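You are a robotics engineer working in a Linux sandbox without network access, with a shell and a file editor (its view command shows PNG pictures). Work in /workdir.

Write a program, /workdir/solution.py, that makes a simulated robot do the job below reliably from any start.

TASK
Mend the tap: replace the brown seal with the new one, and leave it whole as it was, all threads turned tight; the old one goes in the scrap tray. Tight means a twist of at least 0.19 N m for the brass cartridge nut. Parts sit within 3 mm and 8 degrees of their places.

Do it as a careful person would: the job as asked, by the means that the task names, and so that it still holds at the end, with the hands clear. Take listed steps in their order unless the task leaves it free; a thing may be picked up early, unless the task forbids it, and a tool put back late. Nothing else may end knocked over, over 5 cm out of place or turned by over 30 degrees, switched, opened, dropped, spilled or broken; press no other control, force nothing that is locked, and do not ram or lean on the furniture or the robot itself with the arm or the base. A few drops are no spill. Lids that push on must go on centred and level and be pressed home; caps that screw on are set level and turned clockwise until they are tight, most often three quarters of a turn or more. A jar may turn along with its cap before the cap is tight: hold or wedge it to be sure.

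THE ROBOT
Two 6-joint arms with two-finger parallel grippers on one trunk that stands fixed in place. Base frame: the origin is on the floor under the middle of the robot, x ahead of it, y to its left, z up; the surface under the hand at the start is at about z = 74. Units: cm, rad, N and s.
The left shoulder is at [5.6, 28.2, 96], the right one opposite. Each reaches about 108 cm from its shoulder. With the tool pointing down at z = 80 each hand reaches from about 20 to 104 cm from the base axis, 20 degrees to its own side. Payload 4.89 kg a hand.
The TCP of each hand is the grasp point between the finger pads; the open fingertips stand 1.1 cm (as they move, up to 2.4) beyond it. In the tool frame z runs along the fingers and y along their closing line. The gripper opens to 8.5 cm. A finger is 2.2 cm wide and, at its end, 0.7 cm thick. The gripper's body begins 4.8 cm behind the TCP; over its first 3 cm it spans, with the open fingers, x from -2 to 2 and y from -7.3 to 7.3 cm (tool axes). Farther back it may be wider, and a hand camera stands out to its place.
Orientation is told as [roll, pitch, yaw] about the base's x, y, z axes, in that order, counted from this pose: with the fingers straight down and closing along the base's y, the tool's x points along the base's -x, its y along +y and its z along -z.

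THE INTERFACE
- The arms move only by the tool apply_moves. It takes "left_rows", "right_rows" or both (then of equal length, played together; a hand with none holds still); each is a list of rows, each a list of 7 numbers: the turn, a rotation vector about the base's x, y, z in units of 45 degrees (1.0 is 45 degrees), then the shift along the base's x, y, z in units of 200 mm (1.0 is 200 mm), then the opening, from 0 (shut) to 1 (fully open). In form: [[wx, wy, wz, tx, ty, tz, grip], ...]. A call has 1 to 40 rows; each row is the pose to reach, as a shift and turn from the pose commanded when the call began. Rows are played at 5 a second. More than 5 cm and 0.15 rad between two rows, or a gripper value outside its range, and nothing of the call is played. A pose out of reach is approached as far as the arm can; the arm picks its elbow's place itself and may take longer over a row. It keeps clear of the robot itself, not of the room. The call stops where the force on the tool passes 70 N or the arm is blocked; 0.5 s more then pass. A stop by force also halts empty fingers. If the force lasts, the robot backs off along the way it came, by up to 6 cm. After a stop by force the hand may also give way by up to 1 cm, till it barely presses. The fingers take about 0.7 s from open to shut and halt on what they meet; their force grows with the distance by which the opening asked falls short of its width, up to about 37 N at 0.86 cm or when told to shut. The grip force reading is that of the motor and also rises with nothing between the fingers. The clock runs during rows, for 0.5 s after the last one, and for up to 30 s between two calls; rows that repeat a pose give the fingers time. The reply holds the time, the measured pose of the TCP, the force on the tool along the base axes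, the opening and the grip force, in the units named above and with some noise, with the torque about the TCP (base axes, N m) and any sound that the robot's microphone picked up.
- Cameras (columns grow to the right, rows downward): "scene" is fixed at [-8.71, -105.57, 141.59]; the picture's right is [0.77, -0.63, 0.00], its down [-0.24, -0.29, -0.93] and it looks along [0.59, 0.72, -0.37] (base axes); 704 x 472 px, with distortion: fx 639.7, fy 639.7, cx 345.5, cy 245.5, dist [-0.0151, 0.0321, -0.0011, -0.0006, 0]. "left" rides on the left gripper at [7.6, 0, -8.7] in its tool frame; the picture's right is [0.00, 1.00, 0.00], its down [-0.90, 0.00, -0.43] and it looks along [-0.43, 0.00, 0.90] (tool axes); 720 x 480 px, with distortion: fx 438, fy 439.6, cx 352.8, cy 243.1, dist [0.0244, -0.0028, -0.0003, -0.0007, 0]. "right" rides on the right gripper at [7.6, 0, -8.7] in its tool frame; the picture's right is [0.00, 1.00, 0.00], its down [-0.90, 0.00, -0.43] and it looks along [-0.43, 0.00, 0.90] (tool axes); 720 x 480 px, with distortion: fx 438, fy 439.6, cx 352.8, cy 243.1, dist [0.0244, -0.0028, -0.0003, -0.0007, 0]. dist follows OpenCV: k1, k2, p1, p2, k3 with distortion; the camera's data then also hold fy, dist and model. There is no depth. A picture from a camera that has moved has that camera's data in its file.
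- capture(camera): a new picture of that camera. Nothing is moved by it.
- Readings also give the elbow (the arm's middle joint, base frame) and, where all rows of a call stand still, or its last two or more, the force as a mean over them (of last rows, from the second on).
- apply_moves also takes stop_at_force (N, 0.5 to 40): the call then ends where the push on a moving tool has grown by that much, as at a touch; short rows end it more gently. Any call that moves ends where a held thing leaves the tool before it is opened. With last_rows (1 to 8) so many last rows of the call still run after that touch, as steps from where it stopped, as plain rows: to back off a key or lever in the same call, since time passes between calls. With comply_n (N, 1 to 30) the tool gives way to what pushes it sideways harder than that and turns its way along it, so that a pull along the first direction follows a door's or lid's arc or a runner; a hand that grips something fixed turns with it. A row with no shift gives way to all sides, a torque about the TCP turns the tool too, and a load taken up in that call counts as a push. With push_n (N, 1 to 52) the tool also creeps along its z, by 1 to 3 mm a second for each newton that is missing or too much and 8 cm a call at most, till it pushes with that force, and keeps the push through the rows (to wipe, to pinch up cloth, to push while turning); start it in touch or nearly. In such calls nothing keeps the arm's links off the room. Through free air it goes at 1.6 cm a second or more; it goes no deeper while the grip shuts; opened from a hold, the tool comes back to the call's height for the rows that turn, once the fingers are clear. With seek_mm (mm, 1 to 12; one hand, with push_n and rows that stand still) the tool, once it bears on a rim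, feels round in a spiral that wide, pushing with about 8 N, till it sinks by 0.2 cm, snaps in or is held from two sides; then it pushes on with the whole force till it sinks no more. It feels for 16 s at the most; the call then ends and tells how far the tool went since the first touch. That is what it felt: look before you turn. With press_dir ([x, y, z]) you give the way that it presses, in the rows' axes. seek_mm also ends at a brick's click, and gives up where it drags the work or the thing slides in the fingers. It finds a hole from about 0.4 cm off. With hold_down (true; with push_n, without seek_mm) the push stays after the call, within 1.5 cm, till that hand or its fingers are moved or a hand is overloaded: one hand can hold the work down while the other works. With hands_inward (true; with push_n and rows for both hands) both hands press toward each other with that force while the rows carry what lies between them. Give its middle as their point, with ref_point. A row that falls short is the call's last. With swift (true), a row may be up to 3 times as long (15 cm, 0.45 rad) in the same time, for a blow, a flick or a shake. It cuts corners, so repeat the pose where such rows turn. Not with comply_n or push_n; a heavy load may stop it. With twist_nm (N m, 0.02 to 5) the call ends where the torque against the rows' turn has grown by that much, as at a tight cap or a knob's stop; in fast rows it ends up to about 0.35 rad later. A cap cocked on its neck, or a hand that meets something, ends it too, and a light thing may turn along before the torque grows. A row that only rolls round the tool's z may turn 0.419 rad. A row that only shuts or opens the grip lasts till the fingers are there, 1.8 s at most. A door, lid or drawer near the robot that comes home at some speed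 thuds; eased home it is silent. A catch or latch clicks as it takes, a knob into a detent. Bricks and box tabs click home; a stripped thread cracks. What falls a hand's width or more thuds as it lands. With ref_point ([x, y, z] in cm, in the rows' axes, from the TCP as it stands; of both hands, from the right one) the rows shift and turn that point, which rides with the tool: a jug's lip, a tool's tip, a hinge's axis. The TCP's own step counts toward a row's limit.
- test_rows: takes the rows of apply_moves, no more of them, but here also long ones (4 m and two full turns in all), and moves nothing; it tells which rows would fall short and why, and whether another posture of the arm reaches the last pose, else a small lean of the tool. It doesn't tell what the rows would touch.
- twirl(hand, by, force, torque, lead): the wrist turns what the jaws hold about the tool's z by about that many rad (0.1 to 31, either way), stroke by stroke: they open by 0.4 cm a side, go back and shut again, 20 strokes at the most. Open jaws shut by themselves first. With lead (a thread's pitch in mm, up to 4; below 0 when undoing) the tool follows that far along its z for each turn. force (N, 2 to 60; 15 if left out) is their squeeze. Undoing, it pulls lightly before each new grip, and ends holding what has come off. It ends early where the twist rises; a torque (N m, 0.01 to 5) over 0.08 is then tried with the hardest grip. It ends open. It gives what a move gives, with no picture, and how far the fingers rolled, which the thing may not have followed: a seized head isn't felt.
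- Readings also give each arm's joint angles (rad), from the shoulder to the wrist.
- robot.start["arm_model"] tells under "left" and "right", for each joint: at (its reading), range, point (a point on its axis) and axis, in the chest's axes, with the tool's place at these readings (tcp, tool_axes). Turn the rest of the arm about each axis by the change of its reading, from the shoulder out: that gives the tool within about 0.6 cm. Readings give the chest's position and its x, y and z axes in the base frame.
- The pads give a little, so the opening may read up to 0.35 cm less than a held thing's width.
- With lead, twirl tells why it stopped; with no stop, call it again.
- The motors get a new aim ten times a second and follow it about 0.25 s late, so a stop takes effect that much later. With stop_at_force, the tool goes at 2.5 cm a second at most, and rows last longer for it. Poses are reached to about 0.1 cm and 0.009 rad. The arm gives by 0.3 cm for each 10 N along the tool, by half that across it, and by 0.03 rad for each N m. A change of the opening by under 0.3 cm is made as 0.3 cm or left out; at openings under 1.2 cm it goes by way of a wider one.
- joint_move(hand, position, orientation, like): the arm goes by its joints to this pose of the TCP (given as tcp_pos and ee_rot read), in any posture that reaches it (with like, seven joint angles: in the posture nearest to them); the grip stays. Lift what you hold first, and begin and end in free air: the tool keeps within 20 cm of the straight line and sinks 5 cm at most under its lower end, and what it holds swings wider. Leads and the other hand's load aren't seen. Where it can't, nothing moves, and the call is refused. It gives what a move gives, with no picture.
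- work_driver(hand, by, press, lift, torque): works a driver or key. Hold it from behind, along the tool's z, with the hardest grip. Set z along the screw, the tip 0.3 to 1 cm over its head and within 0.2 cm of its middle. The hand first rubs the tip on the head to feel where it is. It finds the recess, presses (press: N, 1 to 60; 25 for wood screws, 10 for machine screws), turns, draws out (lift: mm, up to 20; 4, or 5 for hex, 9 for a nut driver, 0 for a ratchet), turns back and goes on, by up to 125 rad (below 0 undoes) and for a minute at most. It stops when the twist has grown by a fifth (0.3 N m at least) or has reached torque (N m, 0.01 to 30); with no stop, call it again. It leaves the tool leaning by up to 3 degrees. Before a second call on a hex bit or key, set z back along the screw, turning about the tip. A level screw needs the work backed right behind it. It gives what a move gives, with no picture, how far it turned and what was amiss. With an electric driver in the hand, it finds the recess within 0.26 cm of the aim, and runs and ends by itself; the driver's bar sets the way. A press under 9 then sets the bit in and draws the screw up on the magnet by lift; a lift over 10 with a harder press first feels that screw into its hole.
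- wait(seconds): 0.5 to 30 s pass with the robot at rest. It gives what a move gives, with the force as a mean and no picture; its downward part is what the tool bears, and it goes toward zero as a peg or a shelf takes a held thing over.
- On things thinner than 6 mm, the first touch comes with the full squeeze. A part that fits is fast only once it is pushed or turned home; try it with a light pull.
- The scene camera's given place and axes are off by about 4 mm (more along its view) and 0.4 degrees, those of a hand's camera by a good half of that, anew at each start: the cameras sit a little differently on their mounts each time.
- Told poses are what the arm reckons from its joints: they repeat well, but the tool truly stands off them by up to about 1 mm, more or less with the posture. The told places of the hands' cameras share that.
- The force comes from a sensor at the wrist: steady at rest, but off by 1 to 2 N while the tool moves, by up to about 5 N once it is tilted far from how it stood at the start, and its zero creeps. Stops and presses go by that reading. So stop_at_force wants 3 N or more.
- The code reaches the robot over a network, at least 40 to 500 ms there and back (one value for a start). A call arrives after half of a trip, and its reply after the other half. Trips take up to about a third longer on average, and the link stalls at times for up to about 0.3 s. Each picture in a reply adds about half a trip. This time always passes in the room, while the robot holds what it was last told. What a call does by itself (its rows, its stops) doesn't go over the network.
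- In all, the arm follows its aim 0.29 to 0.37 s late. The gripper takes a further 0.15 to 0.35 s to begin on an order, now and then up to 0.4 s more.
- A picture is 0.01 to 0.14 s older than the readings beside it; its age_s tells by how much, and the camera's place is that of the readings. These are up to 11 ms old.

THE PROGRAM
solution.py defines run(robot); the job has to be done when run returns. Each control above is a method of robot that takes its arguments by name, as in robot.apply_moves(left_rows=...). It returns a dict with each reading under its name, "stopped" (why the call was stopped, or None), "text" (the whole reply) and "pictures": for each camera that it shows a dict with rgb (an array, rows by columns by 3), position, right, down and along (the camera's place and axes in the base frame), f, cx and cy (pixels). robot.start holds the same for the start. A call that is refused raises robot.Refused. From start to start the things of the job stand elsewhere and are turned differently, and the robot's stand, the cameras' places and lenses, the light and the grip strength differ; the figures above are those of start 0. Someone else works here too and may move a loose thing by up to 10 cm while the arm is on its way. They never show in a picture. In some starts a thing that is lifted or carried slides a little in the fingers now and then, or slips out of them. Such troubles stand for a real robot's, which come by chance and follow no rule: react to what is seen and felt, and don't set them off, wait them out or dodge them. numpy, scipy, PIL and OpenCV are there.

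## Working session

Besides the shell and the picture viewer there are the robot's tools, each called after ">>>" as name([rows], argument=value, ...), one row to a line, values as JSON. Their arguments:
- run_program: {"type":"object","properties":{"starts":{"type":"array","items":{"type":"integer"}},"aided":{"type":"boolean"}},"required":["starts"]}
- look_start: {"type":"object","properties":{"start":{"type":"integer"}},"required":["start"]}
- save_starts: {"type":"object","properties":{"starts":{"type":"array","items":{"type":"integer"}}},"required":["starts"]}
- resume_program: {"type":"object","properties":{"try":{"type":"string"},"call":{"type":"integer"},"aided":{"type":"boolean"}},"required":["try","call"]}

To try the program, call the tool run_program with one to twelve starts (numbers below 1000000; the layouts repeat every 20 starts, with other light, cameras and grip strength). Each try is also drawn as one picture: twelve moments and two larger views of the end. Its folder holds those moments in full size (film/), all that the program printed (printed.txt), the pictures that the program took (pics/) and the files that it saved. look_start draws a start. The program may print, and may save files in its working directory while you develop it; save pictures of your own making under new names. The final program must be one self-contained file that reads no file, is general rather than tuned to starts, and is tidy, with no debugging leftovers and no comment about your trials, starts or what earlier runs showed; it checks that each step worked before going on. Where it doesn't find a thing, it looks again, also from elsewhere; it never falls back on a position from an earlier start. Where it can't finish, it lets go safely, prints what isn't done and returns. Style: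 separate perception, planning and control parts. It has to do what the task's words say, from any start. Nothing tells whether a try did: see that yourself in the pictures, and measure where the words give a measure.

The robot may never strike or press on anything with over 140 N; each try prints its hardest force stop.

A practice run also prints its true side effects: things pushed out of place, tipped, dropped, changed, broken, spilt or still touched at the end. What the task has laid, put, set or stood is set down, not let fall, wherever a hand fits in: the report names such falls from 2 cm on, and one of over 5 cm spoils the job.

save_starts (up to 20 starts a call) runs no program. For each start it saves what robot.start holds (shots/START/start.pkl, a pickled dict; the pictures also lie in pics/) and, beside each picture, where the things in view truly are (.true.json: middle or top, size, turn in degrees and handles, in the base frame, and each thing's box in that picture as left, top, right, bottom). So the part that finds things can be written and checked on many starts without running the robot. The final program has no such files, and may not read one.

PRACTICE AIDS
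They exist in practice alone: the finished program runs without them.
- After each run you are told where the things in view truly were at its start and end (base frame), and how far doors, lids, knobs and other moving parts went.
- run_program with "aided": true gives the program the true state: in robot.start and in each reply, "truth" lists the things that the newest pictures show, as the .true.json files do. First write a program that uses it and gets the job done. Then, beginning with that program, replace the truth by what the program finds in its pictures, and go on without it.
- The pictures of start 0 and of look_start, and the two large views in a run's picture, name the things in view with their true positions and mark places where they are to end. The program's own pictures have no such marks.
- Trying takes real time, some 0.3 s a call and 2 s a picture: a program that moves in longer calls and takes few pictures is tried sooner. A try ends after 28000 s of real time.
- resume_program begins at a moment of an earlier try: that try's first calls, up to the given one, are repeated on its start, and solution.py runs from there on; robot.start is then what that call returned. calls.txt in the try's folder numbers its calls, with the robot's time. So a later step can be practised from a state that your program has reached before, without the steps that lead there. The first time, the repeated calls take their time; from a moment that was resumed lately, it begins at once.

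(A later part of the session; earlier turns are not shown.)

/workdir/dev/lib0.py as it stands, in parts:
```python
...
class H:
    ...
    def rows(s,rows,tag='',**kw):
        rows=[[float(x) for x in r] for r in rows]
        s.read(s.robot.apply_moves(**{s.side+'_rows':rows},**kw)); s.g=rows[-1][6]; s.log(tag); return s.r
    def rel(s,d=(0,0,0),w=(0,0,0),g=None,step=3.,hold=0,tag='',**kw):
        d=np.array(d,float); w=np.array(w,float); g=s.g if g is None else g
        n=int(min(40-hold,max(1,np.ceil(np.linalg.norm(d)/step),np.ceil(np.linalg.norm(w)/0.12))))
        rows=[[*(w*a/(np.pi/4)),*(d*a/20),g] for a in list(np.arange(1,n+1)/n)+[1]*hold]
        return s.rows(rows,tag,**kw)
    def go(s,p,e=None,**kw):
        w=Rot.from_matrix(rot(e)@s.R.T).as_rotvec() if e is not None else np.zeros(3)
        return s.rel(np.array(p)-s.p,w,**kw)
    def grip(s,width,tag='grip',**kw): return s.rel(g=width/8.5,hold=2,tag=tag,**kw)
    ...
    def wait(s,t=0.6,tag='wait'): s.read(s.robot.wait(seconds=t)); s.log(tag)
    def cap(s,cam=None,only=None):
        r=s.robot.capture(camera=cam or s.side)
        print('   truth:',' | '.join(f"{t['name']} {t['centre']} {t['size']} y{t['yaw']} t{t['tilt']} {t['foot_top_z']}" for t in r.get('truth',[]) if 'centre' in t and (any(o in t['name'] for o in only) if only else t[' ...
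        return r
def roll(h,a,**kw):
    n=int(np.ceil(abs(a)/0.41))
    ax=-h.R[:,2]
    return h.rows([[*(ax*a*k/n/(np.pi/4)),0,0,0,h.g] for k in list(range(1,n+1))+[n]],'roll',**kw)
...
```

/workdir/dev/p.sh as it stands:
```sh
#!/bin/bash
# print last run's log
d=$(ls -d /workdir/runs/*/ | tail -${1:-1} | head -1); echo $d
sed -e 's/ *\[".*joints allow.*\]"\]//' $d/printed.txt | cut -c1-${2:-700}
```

>>> resume_program(try="018_start3", call=218, aided=true)

```text
start 3: the program ran to its end; ended at 590 s after 39 calls; force stops 0; side effects: tap nut is still touched; picture: runs/019_start3/film.png
truly, at the start (base frame, cm): new seal middle [53.5, -27.1, 75.7], turned -123.0 degrees; chrome spout middle [60.0, 2.6, 81.0], turned -140.0 degrees; white bearing ring middle [63.0, -1.0, 83.2], turned -90.0 degrees; chrome dome middle [63.0, -1.0, 85.4], turned -90.0 degrees; tap lever middle [59.7, -1.0, 88.7], turned -90.0 degrees; brown seal middle [63.0, -1.0, 79.0], turned -90.0 degrees; scrap tray top [66.0, 29.0, 74.4], turned -90.0 degrees; seal rest middle [53.5, -27.1, 74.7], turned -123.0 degrees; scrap tray middle [66.0, 29.0, 75.2], turned -90.0 degrees; tap leaflet middle [88.0, -25.1, 87.3], turned -80.0 degrees
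truly, at the end (base frame, cm): new seal middle [63.0, -1.0, 79.0], turned -122.0 degrees; chrome spout middle [60.0, 2.6, 81.0], turned -140.0 degrees; white bearing ring middle [63.0, -1.0, 83.2], turned -90.0 degrees; chrome dome middle [65.9, -18.0, 75.8], turned -90.0 degrees; blue cartridge middle [63.0, -1.0, 86.0], turned -90.0 degrees; brass cartridge nut middle [63.0, -1.0, 85.1], turned 148.0 degrees; tap lever middle [44.7, -13.0, 75.3], turned -90.0 degrees; brown seal middle [66.1, 28.2, 74.7], turned -90.0 degrees; scrap tray top [66.0, 29.0, 74.4], turned -90.0 degrees; seal rest middle [53.5, -27.1, 74.7], turned -123.0 degrees; flow meter middle [56.2, 55.9, 79.3], turned -90.0 degrees; brass air vent middle [62.6, 55.9, 79.1], turned -90.0 degrees; scrap tray middle [66.0, 29.0, 75.2], turned -90.0 degrees; flow meter middle [56.2, 62.5, 79.3], turned -90.0 degrees; brass air vent middle [62.6, 62.5, 79.1], turned -90.0 degrees; dial thermometer middle [69.2, 58.5, 77.8], turned -90.0 degrees
 
roll   t558.8 z86.77 yaw2.604 f[-0.1, -0.5, 0.1] tz-0.01 ask5.80 w5.79 gf0.1 [63.0, -1.0, 85.2] tilt0 y79.0 intool[0.04 0.01 1.57] dz-1.57  
grip   t560.9 z86.81 yaw2.602 f[-1.6, -1.3, 0.4] tz0.02 ask0.00 w4.93 gf36.5 [63.0, -1.0, 85.2] tilt0 y79.0 intool[0.04 0.08 1.61] dz-1.61  
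       t562.3 z86.81 yaw2.602 f[-0.1, -0.5, 3.2] tz-0.05 ask0.00 w4.93 gf35.7 [63.0, -1.0, 85.2] tilt0 y79.0 intool[0.04 0.09 1.61] dz-1.61  
roll   t566.1 z86.67 yaw-2.403 f[-1.2, 4.1, -0.2] tz-0.01 ask0.00 w4.93 gf36.4 [63.0, -1.0, 85.1] tilt0 y152.0 intool[-0.06  0.09  1.57] dz-1.57  
grip   t568.0 z86.65 yaw-2.395 f[-0.5, 0.2, -0.3] tz-0.04 ask5.80 w5.82 gf0.0 [63.0, -1.0, 85.1] tilt0 y152.0 intool[-0.03  0.05  1.55] dz-1.55  
roll   t571.7 z86.68 yaw2.607 f[0.1, -0.4, -0.2] tz-0.02 ask5.80 w5.82 gf0.0 [63.0, -1.0, 85.1] tilt0 y152.0 intool[0.05 0.07 1.58] dz-1.58  
grip   t574.5 z86.7 yaw2.605 f[1.2, 0.1, -0.3] tz0.0 ask0.00 w4.93 gf36.7 [63.0, -1.0, 85.1] tilt0 y152.0 intool[0.05 0.09 1.6 ] dz-1.60  
       t575.8 z86.7 yaw2.606 f[1.5, 0.3, 1.9] tz-0.05 ask0.00 w4.93 gf36.3 [63.0, -1.0, 85.1] tilt0 y152.0 intool[0.05 0.09 1.6 ] dz-1.60  
roll   t577.0 z86.61 yaw2.278 f[2.5, 2.4, -0.4] tz0.0 ask0.00 w4.86 gf36.2 [63.0, -1.0, 85.1] tilt0 y159.0 intool[0.13 0.04 1.51] dz-1.51 stopped in row 3 (right hand): the torque grew by the amount asked; the commanded pose is  
tight  t578.6 z86.6 yaw2.285 f[-0.1, 0.1, -0.1] tz0.01 ask0.00 w4.86 gf36.4 [63.0, -1.0, 85.1] tilt0 y159.0 intool[0.12 0.05 1.5 ] dz-1.50  
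tight  t580.1 z86.6 yaw2.253 f[-1.4, -0.6, 0.1] tz0.0 ask0.00 w4.86 gf36.0 [63.0, -1.0, 85.1] tilt0 y158.0 intool[0.13 0.05 1.5 ] dz-1.50  
tight  t581.6 z86.6 yaw2.227 f[-1.7, -0.4, 1.2] tz0.02 ask0.00 w4.86 gf36.1 [63.0, -1.0, 85.1] tilt0 y156.0 intool[0.13 0.04 1.5 ] dz-1.50  
tight  t583.3 z86.61 yaw2.194 f[-1.5, -0.5, -0.2] tz-0.01 ask0.00 w4.86 gf36.1 [63.0, -1.0, 85.1] tilt0 y154.0 intool[0.13 0.04 1.51] dz-1.51  
tight  t584.8 z86.61 yaw2.164 f[0.7, 0.7, 0.4] tz0.0 ask0.00 w4.86 gf36.0 [63.0, -1.0, 85.1] tilt0 y153.0 intool[0.13 0.04 1.51] dz-1.51  
tight  t586.3 z86.6 yaw2.135 f[-0.5, -0.5, -0.2] tz-0.02 ask0.00 w4.86 gf36.6 [63.0, -1.0, 85.1] tilt0 y151.0 intool[0.13 0.03 1.5 ] dz-1.50  
tight  t587.8 z86.61 yaw2.103 f[1.2, 1.0, 0.2] tz-0.01 ask0.00 w4.86 gf36.4 [63.0, -1.0, 85.1] tilt0 y149.0 intool[0.13 0.03 1.51] dz-1.51  
tight  t589.4 z86.61 yaw2.07 f[0.4, -0.6, 0.9] tz-0.02 ask0.00 w4.86 gf36.4 [63.0, -1.0, 85.1] tilt0 y148.0 intool[0.13 0.02 1.51] dz-1.51
```

```bash
cd /workdir; tail -1 runs/019*/calls.txt; dev/p.sh 1 140 | head -20
```

```text
257 589.4 s apply_moves
/workdir/runs/019_start3/
   truth: brass cartridge nut [63.0, -1.0, 85.7] [4.9, 4.9, 3.0] y145.0 t0 [84.1, 87.2]
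       t506.3 z87.33 yaw2.606 f[1.1, 2.6, 2.3] tz-0.01 ask0.00 w4.93 gf36.4 [63.0, -1.0, 85.7] tilt0 y145.0 intool[0.08 0.07 1.63] dz-1.63  
roll   t508.0 z87.3 yaw1.604 f[1.2, 2.6, 1.6] tz0.03 ask0.00 w4.86 gf37.1 [63.0, -1.0, 85.6] tilt0 y88.0 intool[ 0.09 -0.03  1.7 ] dz-1.70  
roll   t509.7 z87.28 yaw0.604 f[0.8, 3.0, 1.7] tz0.05 ask0.00 w4.86 gf36.4 [63.0, -1.0, 85.6] tilt0 y30.0 intool[ 0.03 -0.08  1.68] dz-1.68 
roll   t511.4 z87.24 yaw-0.403 f[-0.2, 0.4, 2.2] tz0.04 ask0.00 w4.86 gf36.6 [63.0, -1.0, 85.6] tilt0 y-27.0 intool[-0.07 -0.09  1.64] dz-1.
roll   t513.1 z87.22 yaw-1.397 f[0.4, -0.6, -0.2] tz0.02 ask0.00 w4.86 gf36.2 [63.0, -1.0, 85.6] tilt0 y-84.0 intool[-0.1   0.02  1.62] dz-1
roll   t514.8 z87.2 yaw-2.394 f[-0.3, 0.0, 0.3] tz0.02 ask0.00 w4.86 gf36.3 [63.0, -1.0, 85.5] tilt0 y-141.0 intool[-0.04  0.11  1.7 ] dz-1.
grip   t516.5 z87.2 yaw-2.394 f[-0.3, 0.2, 0.4] tz-0.03 ask5.80 w5.82 gf0.0 [63.0, -1.0, 85.5] tilt0 y-141.0 intool[-0.04  0.11  1.7 ] dz-1.
roll   t520.3 z87.21 yaw2.606 f[-0.4, -0.2, 1.3] tz-0.03 ask5.80 w5.82 gf0.0 [63.0, -1.0, 85.5] tilt0 y-141.0 intool[0.09 0.06 1.71] dz-1.71
grip   t522.4 z87.22 yaw2.604 f[-0.7, 0.2, 3.5] tz-0.03 ask0.00 w4.93 gf35.9 [63.0, -1.0, 85.5] tilt0 y-141.0 intool[0.09 0.08 1.72] dz-1.72
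roll   t526.8 z87.1 yaw-2.398 f[0.4, -0.7, 3.3] tz0.01 ask0.00 w4.93 gf36.3 [63.0, -1.0, 85.4] tilt0 y-68.0 intool[-0.05  0.09  1.7 ] dz-1.7
grip   t528.7 z86.99 yaw-2.398 f[0.4, -0.1, 0.2] tz-0.01 ask5.80 w5.82 gf0.0 [63.0, -1.0, 85.4] tilt0 y-68.0 intool[-0.03  0.08  1.59] dz-1.
roll   t532.4 z86.99 yaw2.602 f[0.0, -0.8, 0.7] tz-0.02 ask5.80 w5.82 gf0.0 [63.0, -1.0, 85.4] tilt0 y-68.0 intool[0.05 0.02 1.59] dz-1.59  
grip   t535.0 z87.01 yaw2.601 f[0.4, -0.5, 0.6] tz-0.01 ask0.00 w4.93 gf36.4 [63.0, -1.0, 85.4] tilt0 y-68.0 intool[0.05 0.06 1.61] dz-1.61 
       t536.3 z87.01 yaw2.601 f[0.0, -0.9, 3.1] tz-0.02 ask0.00 w4.93 gf36.4 [63.0, -1.0, 85.4] tilt0 y-68.0 intool[0.05 0.06 1.61] dz-1.61 
roll   t540.0 z86.91 yaw-2.4 f[1.4, 2.1, 0.0] tz0.01 ask0.00 w4.93 gf36.2 [63.0, -1.0, 85.3] tilt0 y5.0 intool[-0.09  0.09  1.61] dz-1.61  
grip   t541.8 z86.92 yaw-2.401 f[-1.0, -0.1, -0.3] tz-0.03 ask5.80 w5.79 gf0.0 [63.0, -1.0, 85.3] tilt0 y5.0 intool[0.   0.02 1.62] dz-1.62 
roll   t545.5 z86.9 yaw2.602 f[-0.2, -0.6, -0.2] tz-0.03 ask5.80 w5.79 gf0.0 [63.0, -1.0, 85.3] tilt0 y5.0 intool[0.02 0.06 1.6 ] dz-1.60  
grip   t548.0 z86.91 yaw2.6 f[-0.1, -0.4, 0.0] tz-0.03 ask0.00 w4.93 gf36.7 [63.0, -1.0, 85.3] tilt0 y5.0 intool[0.03 0.07 1.61] dz-1.61  
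```

```bash
cd /workdir; grep "stopped" runs/019*/printed.txt | cut -c130-; cat > dev/e.py <<'EOF'
def run(robot):
    R=H(robot,'right'); L=H(robot,'left')
    R.watch='nut'
    R.cap(only=['nut'])
    c=np.array([62.98,-0.95])
    R.rel([0,0,-0.1],hold=1)
    roll(R,-4.4,twist_nm=0.15)
    print(R.r['text'].split('\n')[-3:])
    for k in range(20):
        R.rel(w=[0,0,-0.05],hold=2,tag='tight')
        if abs(R.t[2])>0.6: break
EOF
cat dev/lib0.py dev/e.py > solution.py
```

```text
 dz-1.51 stopped in row 3 (right hand): the torque grew by the amount asked; the commanded pose is  
```

>>> resume_program(try="019_start3", call=257, aided=true)

```text
start 3: the program ran to its end; ended at 623 s after 23 calls; force stops 0; side effects: tap nut is still touched; picture: runs/020_start3/film.png
truly, at the start (base frame, cm): new seal middle [53.5, -27.1, 75.7], turned -123.0 degrees; chrome spout middle [60.0, 2.6, 81.0], turned -140.0 degrees; white bearing ring middle [63.0, -1.0, 83.2], turned -90.0 degrees; chrome dome middle [63.0, -1.0, 85.4], turned -90.0 degrees; tap lever middle [59.7, -1.0, 88.7], turned -90.0 degrees; brown seal middle [63.0, -1.0, 79.0], turned -90.0 degrees; scrap tray top [66.0, 29.0, 74.4], turned -90.0 degrees; seal rest middle [53.5, -27.1, 74.7], turned -123.0 degrees; scrap tray middle [66.0, 29.0, 75.2], turned -90.0 degrees; tap leaflet middle [88.0, -25.1, 87.3], turned -80.0 degrees
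truly, at the end (base frame, cm): new seal middle [63.0, -1.0, 79.0], turned -122.0 degrees; chrome spout middle [60.1, 2.6, 81.0], turned -141.0 degrees; white bearing ring middle [63.0, -1.0, 83.2], turned -91.0 degrees; chrome dome middle [65.9, -18.0, 75.8], turned -90.0 degrees; blue cartridge middle [63.0, -1.0, 86.0], turned -90.0 degrees; brass cartridge nut middle [63.0, -1.0, 85.0], turned 140.0 degrees; tap lever middle [44.7, -13.0, 75.3], turned -90.0 degrees; brown seal middle [66.1, 28.2, 74.7], turned -90.0 degrees; scrap tray top [66.0, 29.0, 74.4], turned -90.0 degrees; seal rest middle [53.5, -27.1, 74.7], turned -123.0 degrees; flow meter middle [56.2, 55.9, 79.3], turned -90.0 degrees; brass air vent middle [62.6, 55.9, 79.1], turned -90.0 degrees; scrap tray middle [66.0, 29.0, 75.2], turned -90.0 degrees; flow meter middle [56.2, 62.5, 79.3], turned -90.0 degrees; brass air vent middle [62.6, 62.5, 79.1], turned -90.0 degrees; dial thermometer middle [69.2, 58.5, 77.8], turned -90.0 degrees
.0, -1.0, 85.1] tilt0 y157.0 intool[ 0.17 -0.01  1.52] dz-1.52  
tight  t598.4 z86.61 yaw1.69 f[1.2, -0.5, -0.3] tz0.0 ask0.00 w4.93 gf35.7 [63.0, -1.0, 85.1] tilt0 y154.0 intool[ 0.17 -0.02  1.51] dz-1.51  
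tight  t599.9 z86.61 yaw1.64 f[0.1, -0.4, 1.0] tz-0.01 ask0.00 w4.93 gf36.3 [63.0, -1.0, 85.1] tilt0 y151.0 intool[ 0.16 -0.02  1.51] dz-1.51  
tight  t601.4 z86.61 yaw1.588 f[-0.7, 0.0, 0.0] tz-0.06 ask0.00 w4.93 gf35.8 [63.0, -1.0, 85.1] tilt0 y148.0 intool[ 0.19 -0.03  1.51] dz-1.51  
tight  t602.9 z86.61 yaw1.545 f[-1.4, 0.1, 1.7] tz-0.02 ask0.00 w4.93 gf35.9 [63.0, -1.0, 85.1] tilt0 y146.0 intool[ 0.19 -0.04  1.51] dz-1.51  
tight  t604.5 z86.6 yaw1.49 f[2.9, 3.5, -0.8] tz0.02 ask0.00 w4.93 gf36.0 [63.0, -1.0, 85.0] tilt0 y143.0 intool[ 0.18 -0.05  1.6 ] dz-1.60  
tight  t606.0 z86.6 yaw1.443 f[1.7, 3.1, 1.5] tz0.0 ask0.00 w4.93 gf35.6 [63.0, -1.0, 85.0] tilt0 y140.0 intool[ 0.18 -0.05  1.6 ] dz-1.60  
tight  t607.5 z86.6 yaw1.403 f[1.0, 0.0, 0.2] tz0.48 ask0.00 w4.93 gf36.2 [63.0, -1.0, 85.0] tilt0 y140.0 intool[ 0.17 -0.05  1.6 ] dz-1.60  
tight  t609.0 z86.6 yaw1.354 f[0.9, -0.7, 0.0] tz0.57 ask0.00 w4.86 gf36.5 [63.0, -1.0, 85.0] tilt0 y140.0 intool[ 0.17 -0.06  1.6 ] dz-1.60  
tight  t610.6 z86.6 yaw1.306 f[0.8, -0.6, 0.0] tz0.45 ask0.00 w4.93 gf36.2 [63.0, -1.0, 85.0] tilt0 y140.0 intool[ 0.11 -0.06  1.6 ] dz-1.60  
tight  t612.1 z86.6 yaw1.258 f[0.6, 1.1, 0.3] tz0.46 ask0.00 w4.93 gf36.6 [63.0, -1.0, 85.0] tilt0 y140.0 intool[ 0.13 -0.07  1.6 ] dz-1.60  
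tight  t613.6 z86.59 yaw1.199 f[1.0, 1.0, -0.1] tz0.38 ask0.00 w4.93 gf35.6 [63.0, -1.0, 85.0] tilt0 y140.0 intool[ 0.15 -0.08  1.59] dz-1.59  
tight  t615.1 z86.59 yaw1.157 f[0.5, 0.1, 0.3] tz0.45 ask0.00 w4.86 gf36.3 [63.0, -1.0, 85.0] tilt0 y140.0 intool[ 0.13 -0.08  1.59] dz-1.59  
tight  t616.7 z86.59 yaw1.105 f[0.1, 0.2, 0.0] tz0.49 ask0.00 w4.93 gf35.5 [63.0, -1.0, 85.0] tilt0 y140.0 intool[ 0.13 -0.09  1.59] dz-1.59  
tight  t618.2 z86.59 yaw1.056 f[-0.2, -1.4, -0.5] tz0.47 ask0.00 w4.93 gf35.5 [63.0, -1.0, 85.0] tilt0 y140.0 intool[ 0.09 -0.09  1.59] dz-1.59  
tight  t619.7 z86.59 yaw1.009 f[1.6, 1.5, 0.7] tz0.56 ask0.00 w4.93 gf35.6 [63.0, -1.0, 85.0] tilt0 y140.0 intool[ 0.13 -0.09  1.59] dz-1.59  
tight  t621.2 z86.59 yaw0.955 f[1.2, 0.1, 0.7] tz0.57 ask0.00 w4.86 gf36.5 [63.0, -1.0, 85.0] tilt0 y140.0 intool[ 0.13 -0.1   1.59] dz-1.59  
tight  t622.7 z86.59 yaw0.913 f[1.5, 0.3, -0.7] tz0.6 ask0.00 w4.93 gf36.6 [63.0, -1.0, 85.0] tilt0 y140.0 intool[ 0.13 -0.1   1.59] dz-1.59
```

```bash
cd /workdir; dev/p.sh 1 260 | head -9; tail -1 runs/020*/calls.txt; ls runs/020*/film | tr '\n' ' '
```

```text
/workdir/runs/020_start3/
   truth: brass cartridge nut [63.0, -1.0, 85.1] [4.9, 4.9, 3.0] y147.0 t0 [83.6, 86.6]
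       t591.1 z86.59 yaw2.07 f[-0.6, -0.8, -0.1] tz-0.04 ask0.00 w4.86 gf36.5 [63.0, -1.0, 85.1] tilt0 y147.0 intool[0.12 0.02 1.49] dz-1.49  
roll   t592.3 z86.62 yaw1.808 f[1.5, 2.9, -0.6] tz0.05 ask0.00 w4.93 gf36.3 [63.0, -1.0, 85.1] tilt0 y161.0 intool[0.17 0.   1.52] dz-1.52 stopped in row 3 (right hand): the torque grew by the amount asked; the commanded pose is  
['chest position: [-0.0, 0.01, 96.0]', 'chest axes: [[1.0, 0.0, 0.0], [0.0, 1.0, -0.0001], [0.0, 0.0001, 1.0]]', 'stopped in row 3 (right hand): the torque grew by the amount asked; the commanded pose is now the measured one']
tight  t593.8 z86.62 yaw1.838 f[1.4, 0.1, 1.3] tz0.0 ask0.00 w4.93 gf35.9 [63.0, -1.0, 85.1] tilt0 y163.0 intool[0.17 0.   1.52] dz-1.52  
tight  t595.4 z86.62 yaw1.787 f[-1.2, -0.6, 1.9] tz-0.02 ask0.00 w4.93 gf35.3 [63.0, -1.0, 85.1] tilt0 y160.0 intool[ 0.17 -0.01  1.52] dz-1.52  
tight  t596.9 z86.62 yaw1.743 f[-1.0, -0.6, 0.8] tz-0.02 ask0.00 w4.93 gf35.7 [63.0, -1.0, 85.1] tilt0 y157.0 intool[ 0.17 -0.01  1.52] dz-1.52  
tight  t598.4 z86.61 yaw1.69 f[1.2, -0.5, -0.3] tz0.0 ask0.00 w4.93 gf35.7 [63.0, -1.0, 85.1] tilt0 y154.0 intool[ 0.17 -0.02  1.51] dz-1.51  
280 622.7 s apply_moves
00_503s.png 01_503s.png 02_532s.png 03_532s.png 04_561s.png 05_561s.png 06_591s.png 07_591s.png 08_623s.png 09_623s.png 10_623s.png 11_623s.png 
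```

```bash
cd /workdir; cat > dev/e.py <<'EOF'
def slow(h,a,step,**kw):
    n=int(round(abs(a)/step))
    return h.rows([[0,0,a*k/n/(np.pi/4),0,0,0,h.g] for k in range(1,n+1)],'slow',**kw)
def run(robot):
    R=H(robot,'right'); L=H(robot,'left')
    R.watch='nut'
    R.cap(only=['nut'])
    c=np.array([62.98,-0.95])
    R.grip(5.8); R.grip(0)
    for k in range(7): R.rel(w=[0,0,0.05],hold=2,tag='undo')
    slow(R,-0.8,0.02,twist_nm=0.22)
    R.wait(0.5)
    R.grip(5.8); R.grip(0)
    for k in range(4): R.rel(w=[0,0,0.03],hold=2,tag='undo')
    slow(R,-0.8,0.04,twist_nm=0.25)
    R.grip(6.2)
    R.rel([0,0,9])
    R.watch=None
    R.go([65.95,-18,95],[0,0,0],g=7.5/8.5)
    R.go([65.95,-18,85],[0,0,0])
    R.cap(only=['dome'])
    R.go([65.95,-18,77.0],[0,0,0],hold=1)
    R.watch='dome'
    R.grip(0)
    R.go([65.95,-18,95],[0,0,0])
    R.go([*c,95],[0,0,0])
    R.go([*c,91],[0,0,0],hold=1)
    R.rel([0,0,-5.5],step=0.3,stop_at_force=4)
    R.grip(6.8)
    R.rel([0,0,9])
    R.watch=None
    R.go([48.05,-13,95],[0,0,0],g=6.5/8.5)
    R.go([48.05,-13,85],[0,0,0])
    R.cap(only=['lever'])
    R.go([48.05,-13,76.65],[0,0,0],hold=1)
    R.watch='lever'
    R.grip(0)
    R.go([48.05,-13,95],[0,0,0])
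    R.go([*c,95],[0,0,0])
    R.go([*c,92.5],[0,0,0],hold=1)
    R.rel([0,0,-3],step=0.2,stop_at_force=4)
    for k in range(6):
        R.rel([0,0,-0.15],hold=2)
        if R.f[2]>25: break
EOF
cat dev/lib0.py dev/e.py > solution.py
```

```text
(no output)
```

>>> resume_program(try="020_start3", call=280, aided=true)

```text
start 3: the program ran to its end; ended at 707 s after 47 calls; force stops 0; side effects: tap lever is still touched; picture: runs/021_start3/film.png
truly, at the start (base frame, cm): new seal middle [53.5, -27.1, 75.7], turned -123.0 degrees; chrome spout middle [60.0, 2.6, 81.0], turned -140.0 degrees; white bearing ring middle [63.0, -1.0, 83.2], turned -90.0 degrees; chrome dome middle [63.0, -1.0, 85.4], turned -90.0 degrees; tap lever middle [59.7, -1.0, 88.7], turned -90.0 degrees; brown seal middle [63.0, -1.0, 79.0], turned -90.0 degrees; scrap tray top [66.0, 29.0, 74.4], turned -90.0 degrees; seal rest middle [53.5, -27.1, 74.7], turned -123.0 degrees; scrap tray middle [66.0, 29.0, 75.2], turned -90.0 degrees; tap leaflet middle [88.0, -25.1, 87.3], turned -80.0 degrees
truly, at the end (base frame, cm): new seal middle [63.0, -1.0, 79.0], turned -122.0 degrees; chrome spout middle [60.0, 2.6, 81.0], turned -140.0 degrees; white bearing ring middle [63.0, -1.0, 83.2], turned -90.0 degrees; chrome dome middle [63.0, -1.1, 85.4], turned -90.0 degrees; tap lever middle [59.7, -1.0, 89.4], turned -91.0 degrees; brown seal middle [66.1, 28.2, 74.7], turned -90.0 degrees; scrap tray top [66.0, 29.0, 74.4], turned -90.0 degrees; flow meter middle [56.2, 55.9, 79.3], turned -90.0 degrees; brass air vent middle [62.6, 55.9, 79.1], turned -90.0 degrees; seal rest middle [53.5, -27.1, 74.7], turned -123.0 degrees; flow meter middle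 [56.2, 62.5, 79.3], turned -90.0 degrees; brass air vent middle [62.6, 62.5, 79.1], turned -90.0 degrees; scrap tray middle [66.0, 29.0, 75.2], turned -90.0 degrees; dial thermometer middle [69.2, 58.5, 77.8], turned -90.0 degrees; tap leaflet middle [88.0, -25.1, 87.3], turned -80.0 degrees; flow meter middle [56.2, 69.1, 79.3], turned -90.0 degrees
): the force on the tool changed by as much as was asked; the 
grip   t679.6 z86.57 yaw0.004 f[-0.7, -0.4, 1.0] tz-0.01 ask6.80 w6.75 gf0.0 [63.0, -1.1, 85.4] tilt0 y-90.0 intool[ 0.01 -0.13  1.17] dz-1.17  
       t681.2 z95.55 yaw0.004 f[0.2, -0.3, -0.5] tz-0.05 ask6.80 w6.75 gf0.0 [63.0, -1.1, 85.4] tilt0 y-90.0 intool[ 0.07 -0.15 10.15] dz-10.15  
           t683.5 p[48.01, -13.03, 95.02] e[0.0, -0.002, 0.003] f[-0.2, 0.0, 0.3] t[-0.02, -0.07, -0.03] w6.46 gf0.1  
           t685.2 p[48.14, -12.95, 84.97] e[-0.004, 0.005, -0.005] f[-0.3, 0.4, 0.4] t[-0.09, -0.09, 0.0] w6.46 gf0.1  
   truth: tap lever [44.7, -13.0, 75.3] [4.4, 11.0, 2.6] y-90.0 t0 [74.0, 76.6]
           t687.3 p[47.96, -13.0, 76.66] e[0.002, -0.003, 0.003] f[-1.3, 0.5, -0.1] t[-0.1, -0.21, -0.02] w6.46 gf0.0  
grip   t689.9 z76.66 yaw0.003 f[-0.9, 0.6, -0.2] tz-0.01 ask0.00 w4.42 gf37.1 [44.7, -13.1, 75.3] tilt0 y-90.0 intool[ 3.26 -0.09  1.35] dz-1.36  
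       t692.2 z95.04 yaw-0.005 f[0.2, -0.3, -1.3] tz-0.04 ask0.00 w4.42 gf36.7 [44.8, -13.0, 93.7] tilt0 y-91.0 intool[ 3.27 -0.01  1.35] dz-1.34  
       t694.6 z94.96 yaw0.004 f[-0.2, -0.6, -1.2] tz-0.05 ask0.00 w4.42 gf36.1 [59.7, -1.0, 93.6] tilt0 y-90.0 intool[ 3.26 -0.08  1.35] dz-1.36  
       t695.9 z92.52 yaw-0.005 f[0.3, -0.3, -1.3] tz-0.04 ask0.00 w4.42 gf36.8 [59.8, -1.0, 91.2] tilt0 y-91.0 intool[ 3.21 -0.03  1.33] dz-1.32  
       t698.1 z91.57 yaw-0.005 f[-0.5, 0.2, -1.7] tz-0.02 ask0.00 w4.42 gf36.6 [59.7, -1.0, 90.2] tilt0 y-91.0 intool[ 3.27 -0.02  1.39] dz-1.37 stopped in row 7 (right hand): the force on the tool changed by as much as was asked; the  
       t699.6 z91.43 yaw-0.005 f[-0.3, -0.2, -0.9] tz-0.02 ask0.00 w4.42 gf36.4 [59.7, -1.0, 90.1] tilt0 y-91.0 intool[ 3.27 -0.04  1.34] dz-1.33  
       t701.1 z91.3 yaw-0.005 f[-0.2, 0.2, -0.5] tz-0.03 ask0.00 w4.42 gf36.1 [59.7, -1.0, 89.9] tilt0 y-91.0 intool[ 3.27 -0.04  1.41] dz-1.40  
       t702.6 z91.18 yaw-0.005 f[-0.1, 0.5, -0.1] tz-0.03 ask0.00 w4.42 gf36.4 [59.7, -1.0, 89.8] tilt0 y-91.0 intool[ 3.28 -0.05  1.39] dz-1.38  
       t704.1 z91.07 yaw-0.005 f[0.1, -0.2, -0.4] tz-0.02 ask0.00 w4.42 gf36.6 [59.7, -1.0, 89.7] tilt0 y-91.0 intool[ 3.27 -0.04  1.38] dz-1.37  
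       t705.6 z90.92 yaw-0.005 f[0.1, -0.1, -0.6] tz-0.03 ask0.00 w4.42 gf36.9 [59.7, -1.0, 89.5] tilt0 y-91.0 intool[ 3.25 -0.03  1.43] dz-1.42  
       t707.1 z90.75 yaw-0.005 f[0.2, 0.1, -1.1] tz-0.02 ask0.00 w4.42 gf37.2 [59.7, -1.0, 89.4] tilt0 y-91.0 intool[ 3.26 -0.04  1.36] dz-1.35
```

```bash
cd /workdir; dev/p.sh 1 230 | head -34 | sed -e 's/intool[^]]*\]//' -e 's/ask0.00//' | cut -c1-150; tail -1 runs/021*/calls.txt
```

```text
/workdir/runs/021_start3/
   truth: brass cartridge nut [63.0, -1.0, 85.0] [4.9, 4.9, 3.0] y140.0 t0 [83.5, 86.5]
grip   t625.0 z86.59 yaw0.89 f[-0.5, 0.3, 0.5] tz-0.02 ask5.80 w5.82 gf0.0 [63.0, -1.0, 85.0] tilt0 y140.0  dz-1.59  
grip   t627.1 z86.61 yaw0.89 f[0.1, 0.1, 0.3] tz-0.01  w4.93 gf36.1 [63.0, -1.0, 85.0] tilt0 y140.0  dz-1.61  
undo   t628.6 z86.61 yaw0.941 f[-1.0, -0.6, 1.2] tz0.01  w4.93 gf36.5 [63.0, -1.0, 85.0] tilt0 y142.0  dz-1.61  
undo   t630.2 z86.61 yaw0.988 f[0.5, 0.1, 0.0] tz-0.01  w4.93 gf36.7 [63.0, -1.0, 85.1] tilt0 y145.0  dz-1.51  
undo   t631.7 z86.61 yaw1.037 f[1.9, 0.0, -0.2] tz-0.04  w4.93 gf36.4 [63.0, -1.0, 85.1] tilt0 y148.0  dz-1.51  
undo   t633.2 z86.61 yaw1.091 f[0.3, 0.3, 0.6] tz-0.08  w4.93 gf36.2 [63.0, -1.0, 85.1] tilt0 y151.0  dz-1.51  
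undo   t634.7 z86.61 yaw1.14 f[0.9, 0.8, 0.0] tz0.0  w4.93 gf36.4 [63.0, -1.0, 85.1] tilt0 y154.0  dz-1.51  
undo   t636.3 z86.61 yaw1.185 f[0.5, 0.9, -0.3] tz-0.01  w4.93 gf36.5 [63.0, -1.0, 85.1] tilt0 y156.0  dz-1.51  
undo   t637.8 z86.61 yaw1.239 f[-1.6, -0.6, 1.5] tz0.0  w4.93 gf36.4 [63.0, -1.0, 85.1] tilt0 y159.0  dz-1.51  
slow   t642.2 z86.6 yaw0.909 f[-0.2, 0.3, -0.5] tz-0.14  w4.93 gf36.4 [63.0, -1.0, 85.0] tilt0 y141.0  dz-1.60 stopped in row 19 (right hand): the tor
wait   t643.5 z86.6 yaw0.909 f[-0.2, 0.2, -0.7] tz-0.16  w4.93 gf36.5 [63.0, -1.0, 85.0] tilt0 y141.0  dz-1.60  
grip   t645.4 z86.6 yaw0.909 f[-0.1, 0.5, -0.7] tz-0.03 ask5.80 w5.82 gf0.1 [63.0, -1.0, 85.0] tilt0 y141.0  dz-1.60  
grip   t647.5 z86.61 yaw0.909 f[-0.1, 0.5, -0.9] tz-0.03  w4.93 gf36.7 [63.0, -1.0, 85.0] tilt0 y141.0  dz-1.61  
undo   t649.0 z86.61 yaw0.946 f[2.2, -0.1, -0.1] tz-0.03  w4.93 gf36.2 [63.0, -1.0, 85.0] tilt0 y143.0  dz-1.61  
undo   t650.5 z86.61 yaw0.972 f[1.2, -0.9, 0.6] tz0.0  w4.93 gf36.8 [63.0, -1.0, 85.1] tilt0 y144.0  dz-1.51  
undo   t652.0 z86.6 yaw1.003 f[-0.3, 0.3, 0.0] tz0.02  w4.93 gf36.4 [63.0, -1.0, 85.1] tilt0 y146.0  dz-1.50  
undo   t653.5 z86.6 yaw1.035 f[-0.7, -0.8, -0.7] tz-0.01  w4.93 gf36.5 [63.0, -1.0, 85.1] tilt0 y148.0  dz-1.50  
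slow   t655.3 z86.59 yaw0.915 f[-0.1, 0.2, 0.5] tz-0.06  w4.93 gf36.5 [63.0, -1.0, 85.0] tilt0 y142.0  dz-1.59 stopped in row 5 (right hand): the torq
grip   t657.3 z86.59 yaw0.92 f[-0.2, 0.0, 0.4] tz-0.02 ask6.20 w6.24 gf0.0 [63.0, -1.0, 85.0] tilt0 y143.0  dz-1.59  
       t658.8 z95.61 yaw0.92 f[0.0, 0.1, -0.2] tz-0.03 ask6.20 w6.24 gf0.1 [63.0, -1.0, 85.0] tilt0 y143.0  dz-10.61  
           t661.3 p[65.98, -18.02, 94.99] e[-0.001, 0.002, 0.004] f[0.2, 0.1, 0.0] t[-0.03, -0.02, -0.02] w7.52 gf0.0  
           t663.0 p[65.9, -17.96, 85.02] e[-0.001, 0.002, 0.004] f[-0.5, 0.2, 0.5] t[-0.07, -0.12, -0.01] w7.52 gf0.0  
   truth: chrome dome [65.9, -18.0, 75.8] [5.6, 5.6, 3.6] y-90.0 t0 [74.0, 77.6]
           t665.1 p[65.93, -18.05, 77.01] e[0.0, 0.002, -0.005] f[-0.7, 0.3, 0.7] t[-0.08, -0.15, -0.03] w7.52 gf0.0  
grip   t667.7 z77.03 yaw-0.005 f[-1.0, 0.1, 0.4] tz-0.02  w5.6 gf36.6 [65.9, -18.1, 75.8] tilt0 y-90.0  dz-1.23  
       t669.9 z94.93 yaw-0.005 f[0.0, -1.0, 0.1] tz-0.04  w5.6 gf36.3 [66.0, -18.1, 93.8] tilt0 y-90.0  dz-1.13  
       t672.0 z95.01 yaw0.003 f[0.5, 0.1, -0.5] tz-0.04  w5.6 gf37.1 [63.0, -1.0, 93.8] tilt0 y-90.0  dz-1.21  
       t673.5 z91.05 yaw0.004 f[-1.0, 0.2, 0.4] tz-0.01  w5.6 gf36.5 [63.1, -1.0, 89.8] tilt1 y-90.0  dz-1.25  
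       t677.7 z86.57 yaw0.004 f[-0.6, 0.0, 1.3] tz0.0  w5.6 gf36.3 [63.0, -1.1, 85.4] tilt0 y-90.0  dz-1.17 stopped in row 18 (right hand): the force 
grip   t679.6 z86.57 yaw0.004 f[-0.7, -0.4, 1.0] tz-0.01 ask6.80 w6.75 gf0.0 [63.0, -1.1, 85.4] tilt0 y-90.0  dz-1.17  
       t681.2 z95.55 yaw0.004 f[0.2, -0.3, -0.5] tz-0.05 ask6.80 w6.75 gf0.0 [63.0, -1.1, 85.4] tilt0 y-90.0  dz-10.15  
           t683.5 p[48.01, -13.03, 95.02] e[0.0, -0.002, 0.003] f[-0.2, 0.0, 0.3] t[-0.02, -0.07, -0.03] w6.46 gf0.1  
327 707.1 s apply_moves
```

```bash
cd /workdir; ls; ls dev runs; cat dev/lib0.py; cat dev/e.py; cat dev/p.sh; cat dev/m.py
```

```text
dev
pics
runs
shots
solution.py
start0
dev:
e.py
lib0.py
m.py
p.sh

runs:
002_start3
003_start3
004_start3
005_start3
006_start3
007_start3
008_start3
009_start3
010_start3
011_start3
012_start3
013_start3
014_start3
015_start3
016_start3
017_start3
018_start3
019_start3
020_start3
021_start3
import numpy as np, time
from scipy.spatial.transform import Rotation as Rot
R0=np.diag([-1.,1,-1])
def rot(rpy): return Rot.from_euler('xyz',rpy).as_matrix()@R0
def rpy(R): return Rot.from_matrix(R@R0).as_euler('xyz').tolist()
class H:
    def __init__(s,robot,side):
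        s.robot=robot; s.side=side; s.read(robot.start); s.g=0 if s.gf>15 else min(1,s.w/8.5)
    def read(s,r):
        s.r=r; k=s.side
        s.p=np.array(r[k+'_tcp_pos']); s.e=np.array(r[k+'_ee_rot']); s.R=rot(s.e); s.f=np.array(r[k+'_force']); s.t=np.array(r[k+'_torque']); s.w=r[k+'_grip_width']; s.gf=r[k+'_grip_force']
        return r
    watch=None
    def log(s,tag=''):
        if s.watch:
            T=[t for t in s.r.get('truth',[]) if s.watch in t['name'] and 'centre' in t]
            tt=f"{T[0]['centre']} tilt{T[0]['tilt']} y{T[0]['yaw']} intool{np.round(s.R.T@(np.array(T[0]['centre'])-s.p),2)} dz{T[0]['centre'][2]-s.p[2]:.2f}" if T else None
            print(f"{tag:6s} t{s.r['time_s']} z{s.p[2]} yaw{s.e[2]} f{s.f.tolist()} tz{s.t[2]} ask{s.g*8.5:.2f} w{s.w} gf{s.gf}",tt,(s.r['stopped'] or '')[:90],[l for l in s.r['text'].split('\n') if 'heard' in l] or ''); return
        extra=[l for l in s.r['text'].split('\n') if not l.startswith(('left_','right_','chest','time_s','left joints','right joints','stopped in'))]
        print(f"{tag:10s} t{s.r['time_s']} p{s.p.tolist()} e{s.e.tolist()} f{s.f.tolist()} t{s.t.tolist()} w{s.w} gf{s.gf}", (s.r['stopped'] or '')[:110], extra or '')
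    def rows(s,rows,tag='',**kw):
        rows=[[float(x) for x in r] for r in rows]
        s.read(s.robot.apply_moves(**{s.side+'_rows':rows},**kw)); s.g=rows[-1][6]; s.log(tag); return s.r
    def rel(s,d=(0,0,0),w=(0,0,0),g=None,step=3.,hold=0,tag='',**kw):
        d=np.array(d,float); w=np.array(w,float); g=s.g if g is None else g
        n=int(min(40-hold,max(1,np.ceil(np.linalg.norm(d)/step),np.ceil(np.linalg.norm(w)/0.12))))
        rows=[[*(w*a/(np.pi/4)),*(d*a/20),g] for a in list(np.arange(1,n+1)/n)+[1]*hold]
        return s.rows(rows,tag,**kw)
    def go(s,p,e=None,**kw):
        w=Rot.from_matrix(rot(e)@s.R.T).as_rotvec() if e is not None else np.zeros(3)
        return s.rel(np.array(p)-s.p,w,**kw)
    def grip(s,width,tag='grip',**kw): return s.rel(g=width/8.5,hold=2,tag=tag,**kw)
    def jm(s,p,e,tag='jm'):
        s.read(s.robot.joint_move(hand=s.side,position=[float(x) for x in p],orientation=[float(x) for x in e])); s.log(tag)
    def wait(s,t=0.6,tag='wait'): s.read(s.robot.wait(seconds=t)); s.log(tag)
    def cap(s,cam=None,only=None):
        r=s.robot.capture(camera=cam or s.side)
        print('   truth:',' | '.join(f"{t['name']} {t['centre']} {t['size']} y{t['yaw']} t{t['tilt']} {t['foot_top_z']}" for t in r.get('truth',[]) if 'centre' in t and (any(o in t['name'] for o in only) if only else t['name'] not in('scrap tray','seal rest','tap leaflet'))))
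        return r
def roll(h,a,**kw):
    n=int(np.ceil(abs(a)/0.41))
    ax=-h.R[:,2]
    return h.rows([[*(ax*a*k/n/(np.pi/4)),0,0,0,h.g] for k in list(range(1,n+1))+[n]],'roll',**kw)
def tcp_for(pt,e,depth):
    return np.array(pt)-rot(e)[:,2]*depth
def tcp_at(pt,e,off):
    return np.array(pt)-rot(e)@np.array(off)
def T(h,name):
    return [t for t in h.r['truth'] if name in t['name'] and 'centre' in t][0]
def slow(h,a,step,**kw):
    n=int(round(abs(a)/step))
    return h.rows([[0,0,a*k/n/(np.pi/4),0,0,0,h.g] for k in range(1,n+1)],'slow',**kw)
def run(robot):
    R=H(robot,'right'); L=H(robot,'left')
    R.watch='nut'
    R.cap(only=['nut'])
    c=np.array([62.98,-0.95])
    R.grip(5.8); R.grip(0)
    for k in range(7): R.rel(w=[0,0,0.05],hold=2,tag='undo')
    slow(R,-0.8,0.02,twist_nm=0.22)
    R.wait(0.5)
    R.grip(5.8); R.grip(0)
    for k in range(4): R.rel(w=[0,0,0.03],hold=2,tag='undo')
    slow(R,-0.8,0.04,twist_nm=0.25)
    R.grip(6.2)
    R.rel([0,0,9])
    R.watch=None
    R.go([65.95,-18,95],[0,0,0],g=7.5/8.5)
    R.go([65.95,-18,85],[0,0,0])
    R.cap(only=['dome'])
    R.go([65.95,-18,77.0],[0,0,0],hold=1)
    R.watch='dome'
    R.grip(0)
    R.go([65.95,-18,95],[0,0,0])
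    R.go([*c,95],[0,0,0])
    R.go([*c,91],[0,0,0],hold=1)
    R.rel([0,0,-5.5],step=0.3,stop_at_force=4)
    R.grip(6.8)
    R.rel([0,0,9])
    R.watch=None
    R.go([48.05,-13,95],[0,0,0],g=6.5/8.5)
    R.go([48.05,-13,85],[0,0,0])
    R.cap(only=['lever'])
    R.go([48.05,-13,76.65],[0,0,0],hold=1)
    R.watch='lever'
    R.grip(0)
    R.go([48.05,-13,95],[0,0,0])
    R.go([*c,95],[0,0,0])
    R.go([*c,92.5],[0,0,0],hold=1)
    R.rel([0,0,-3],step=0.2,stop_at_force=4)
    for k in range(6):
        R.rel([0,0,-0.15],hold=2)
        if R.f[2]>25: break
#!/bin/bash
# print last run's log
d=$(ls -d /workdir/runs/*/ | tail -${1:-1} | head -1); echo $d
sed -e 's/ *\[".*joints allow.*\]"\]//' $d/printed.txt | cut -c1-${2:-700}
import sys,glob,os
from PIL import Image, ImageDraw
# usage: m.py run_dir_prefix [cols] [scale] names...
d=sorted(glob.glob(f'/workdir/runs/{sys.argv[1]}*'))[-1]
cols=int(sys.argv[2]); sc=float(sys.argv[3]); sel=sys.argv[4:]
fs=sorted(glob.glob(d+'/pics/*.png'))
fs=[f for f in fs if not os.path.basename(f).startswith('000')]
if sel and sel[0].startswith('last'): fs=fs[-int(sel[0][4:]):]
elif sel and ':' in sel[0]:
    a,b=sel[0].split(':'); fs=fs[int(a or 0):int(b) if b else None]
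elif sel: fs=[f for f in fs if any(s in os.path.basename(f) for s in sel)]
w,h=int(720*sc),int(480*sc)
W=Image.new('RGB',(w*cols,h*((len(fs)+cols-1)//cols)))
for i,f in enumerate(fs):
    im=Image.open(f).convert('RGB')
    if 'scene' not in f: im=im.rotate(180)
    im=im.resize((w,h),Image.LANCZOS); ImageDraw.Draw(im).text((4,h-14),os.path.basename(f),fill=(255,255,0))
    W.paste(im,((i%cols)*w,(i//cols)*h))
W.save('/workdir/pics/a.png'); print(len(fs),W.size)
```

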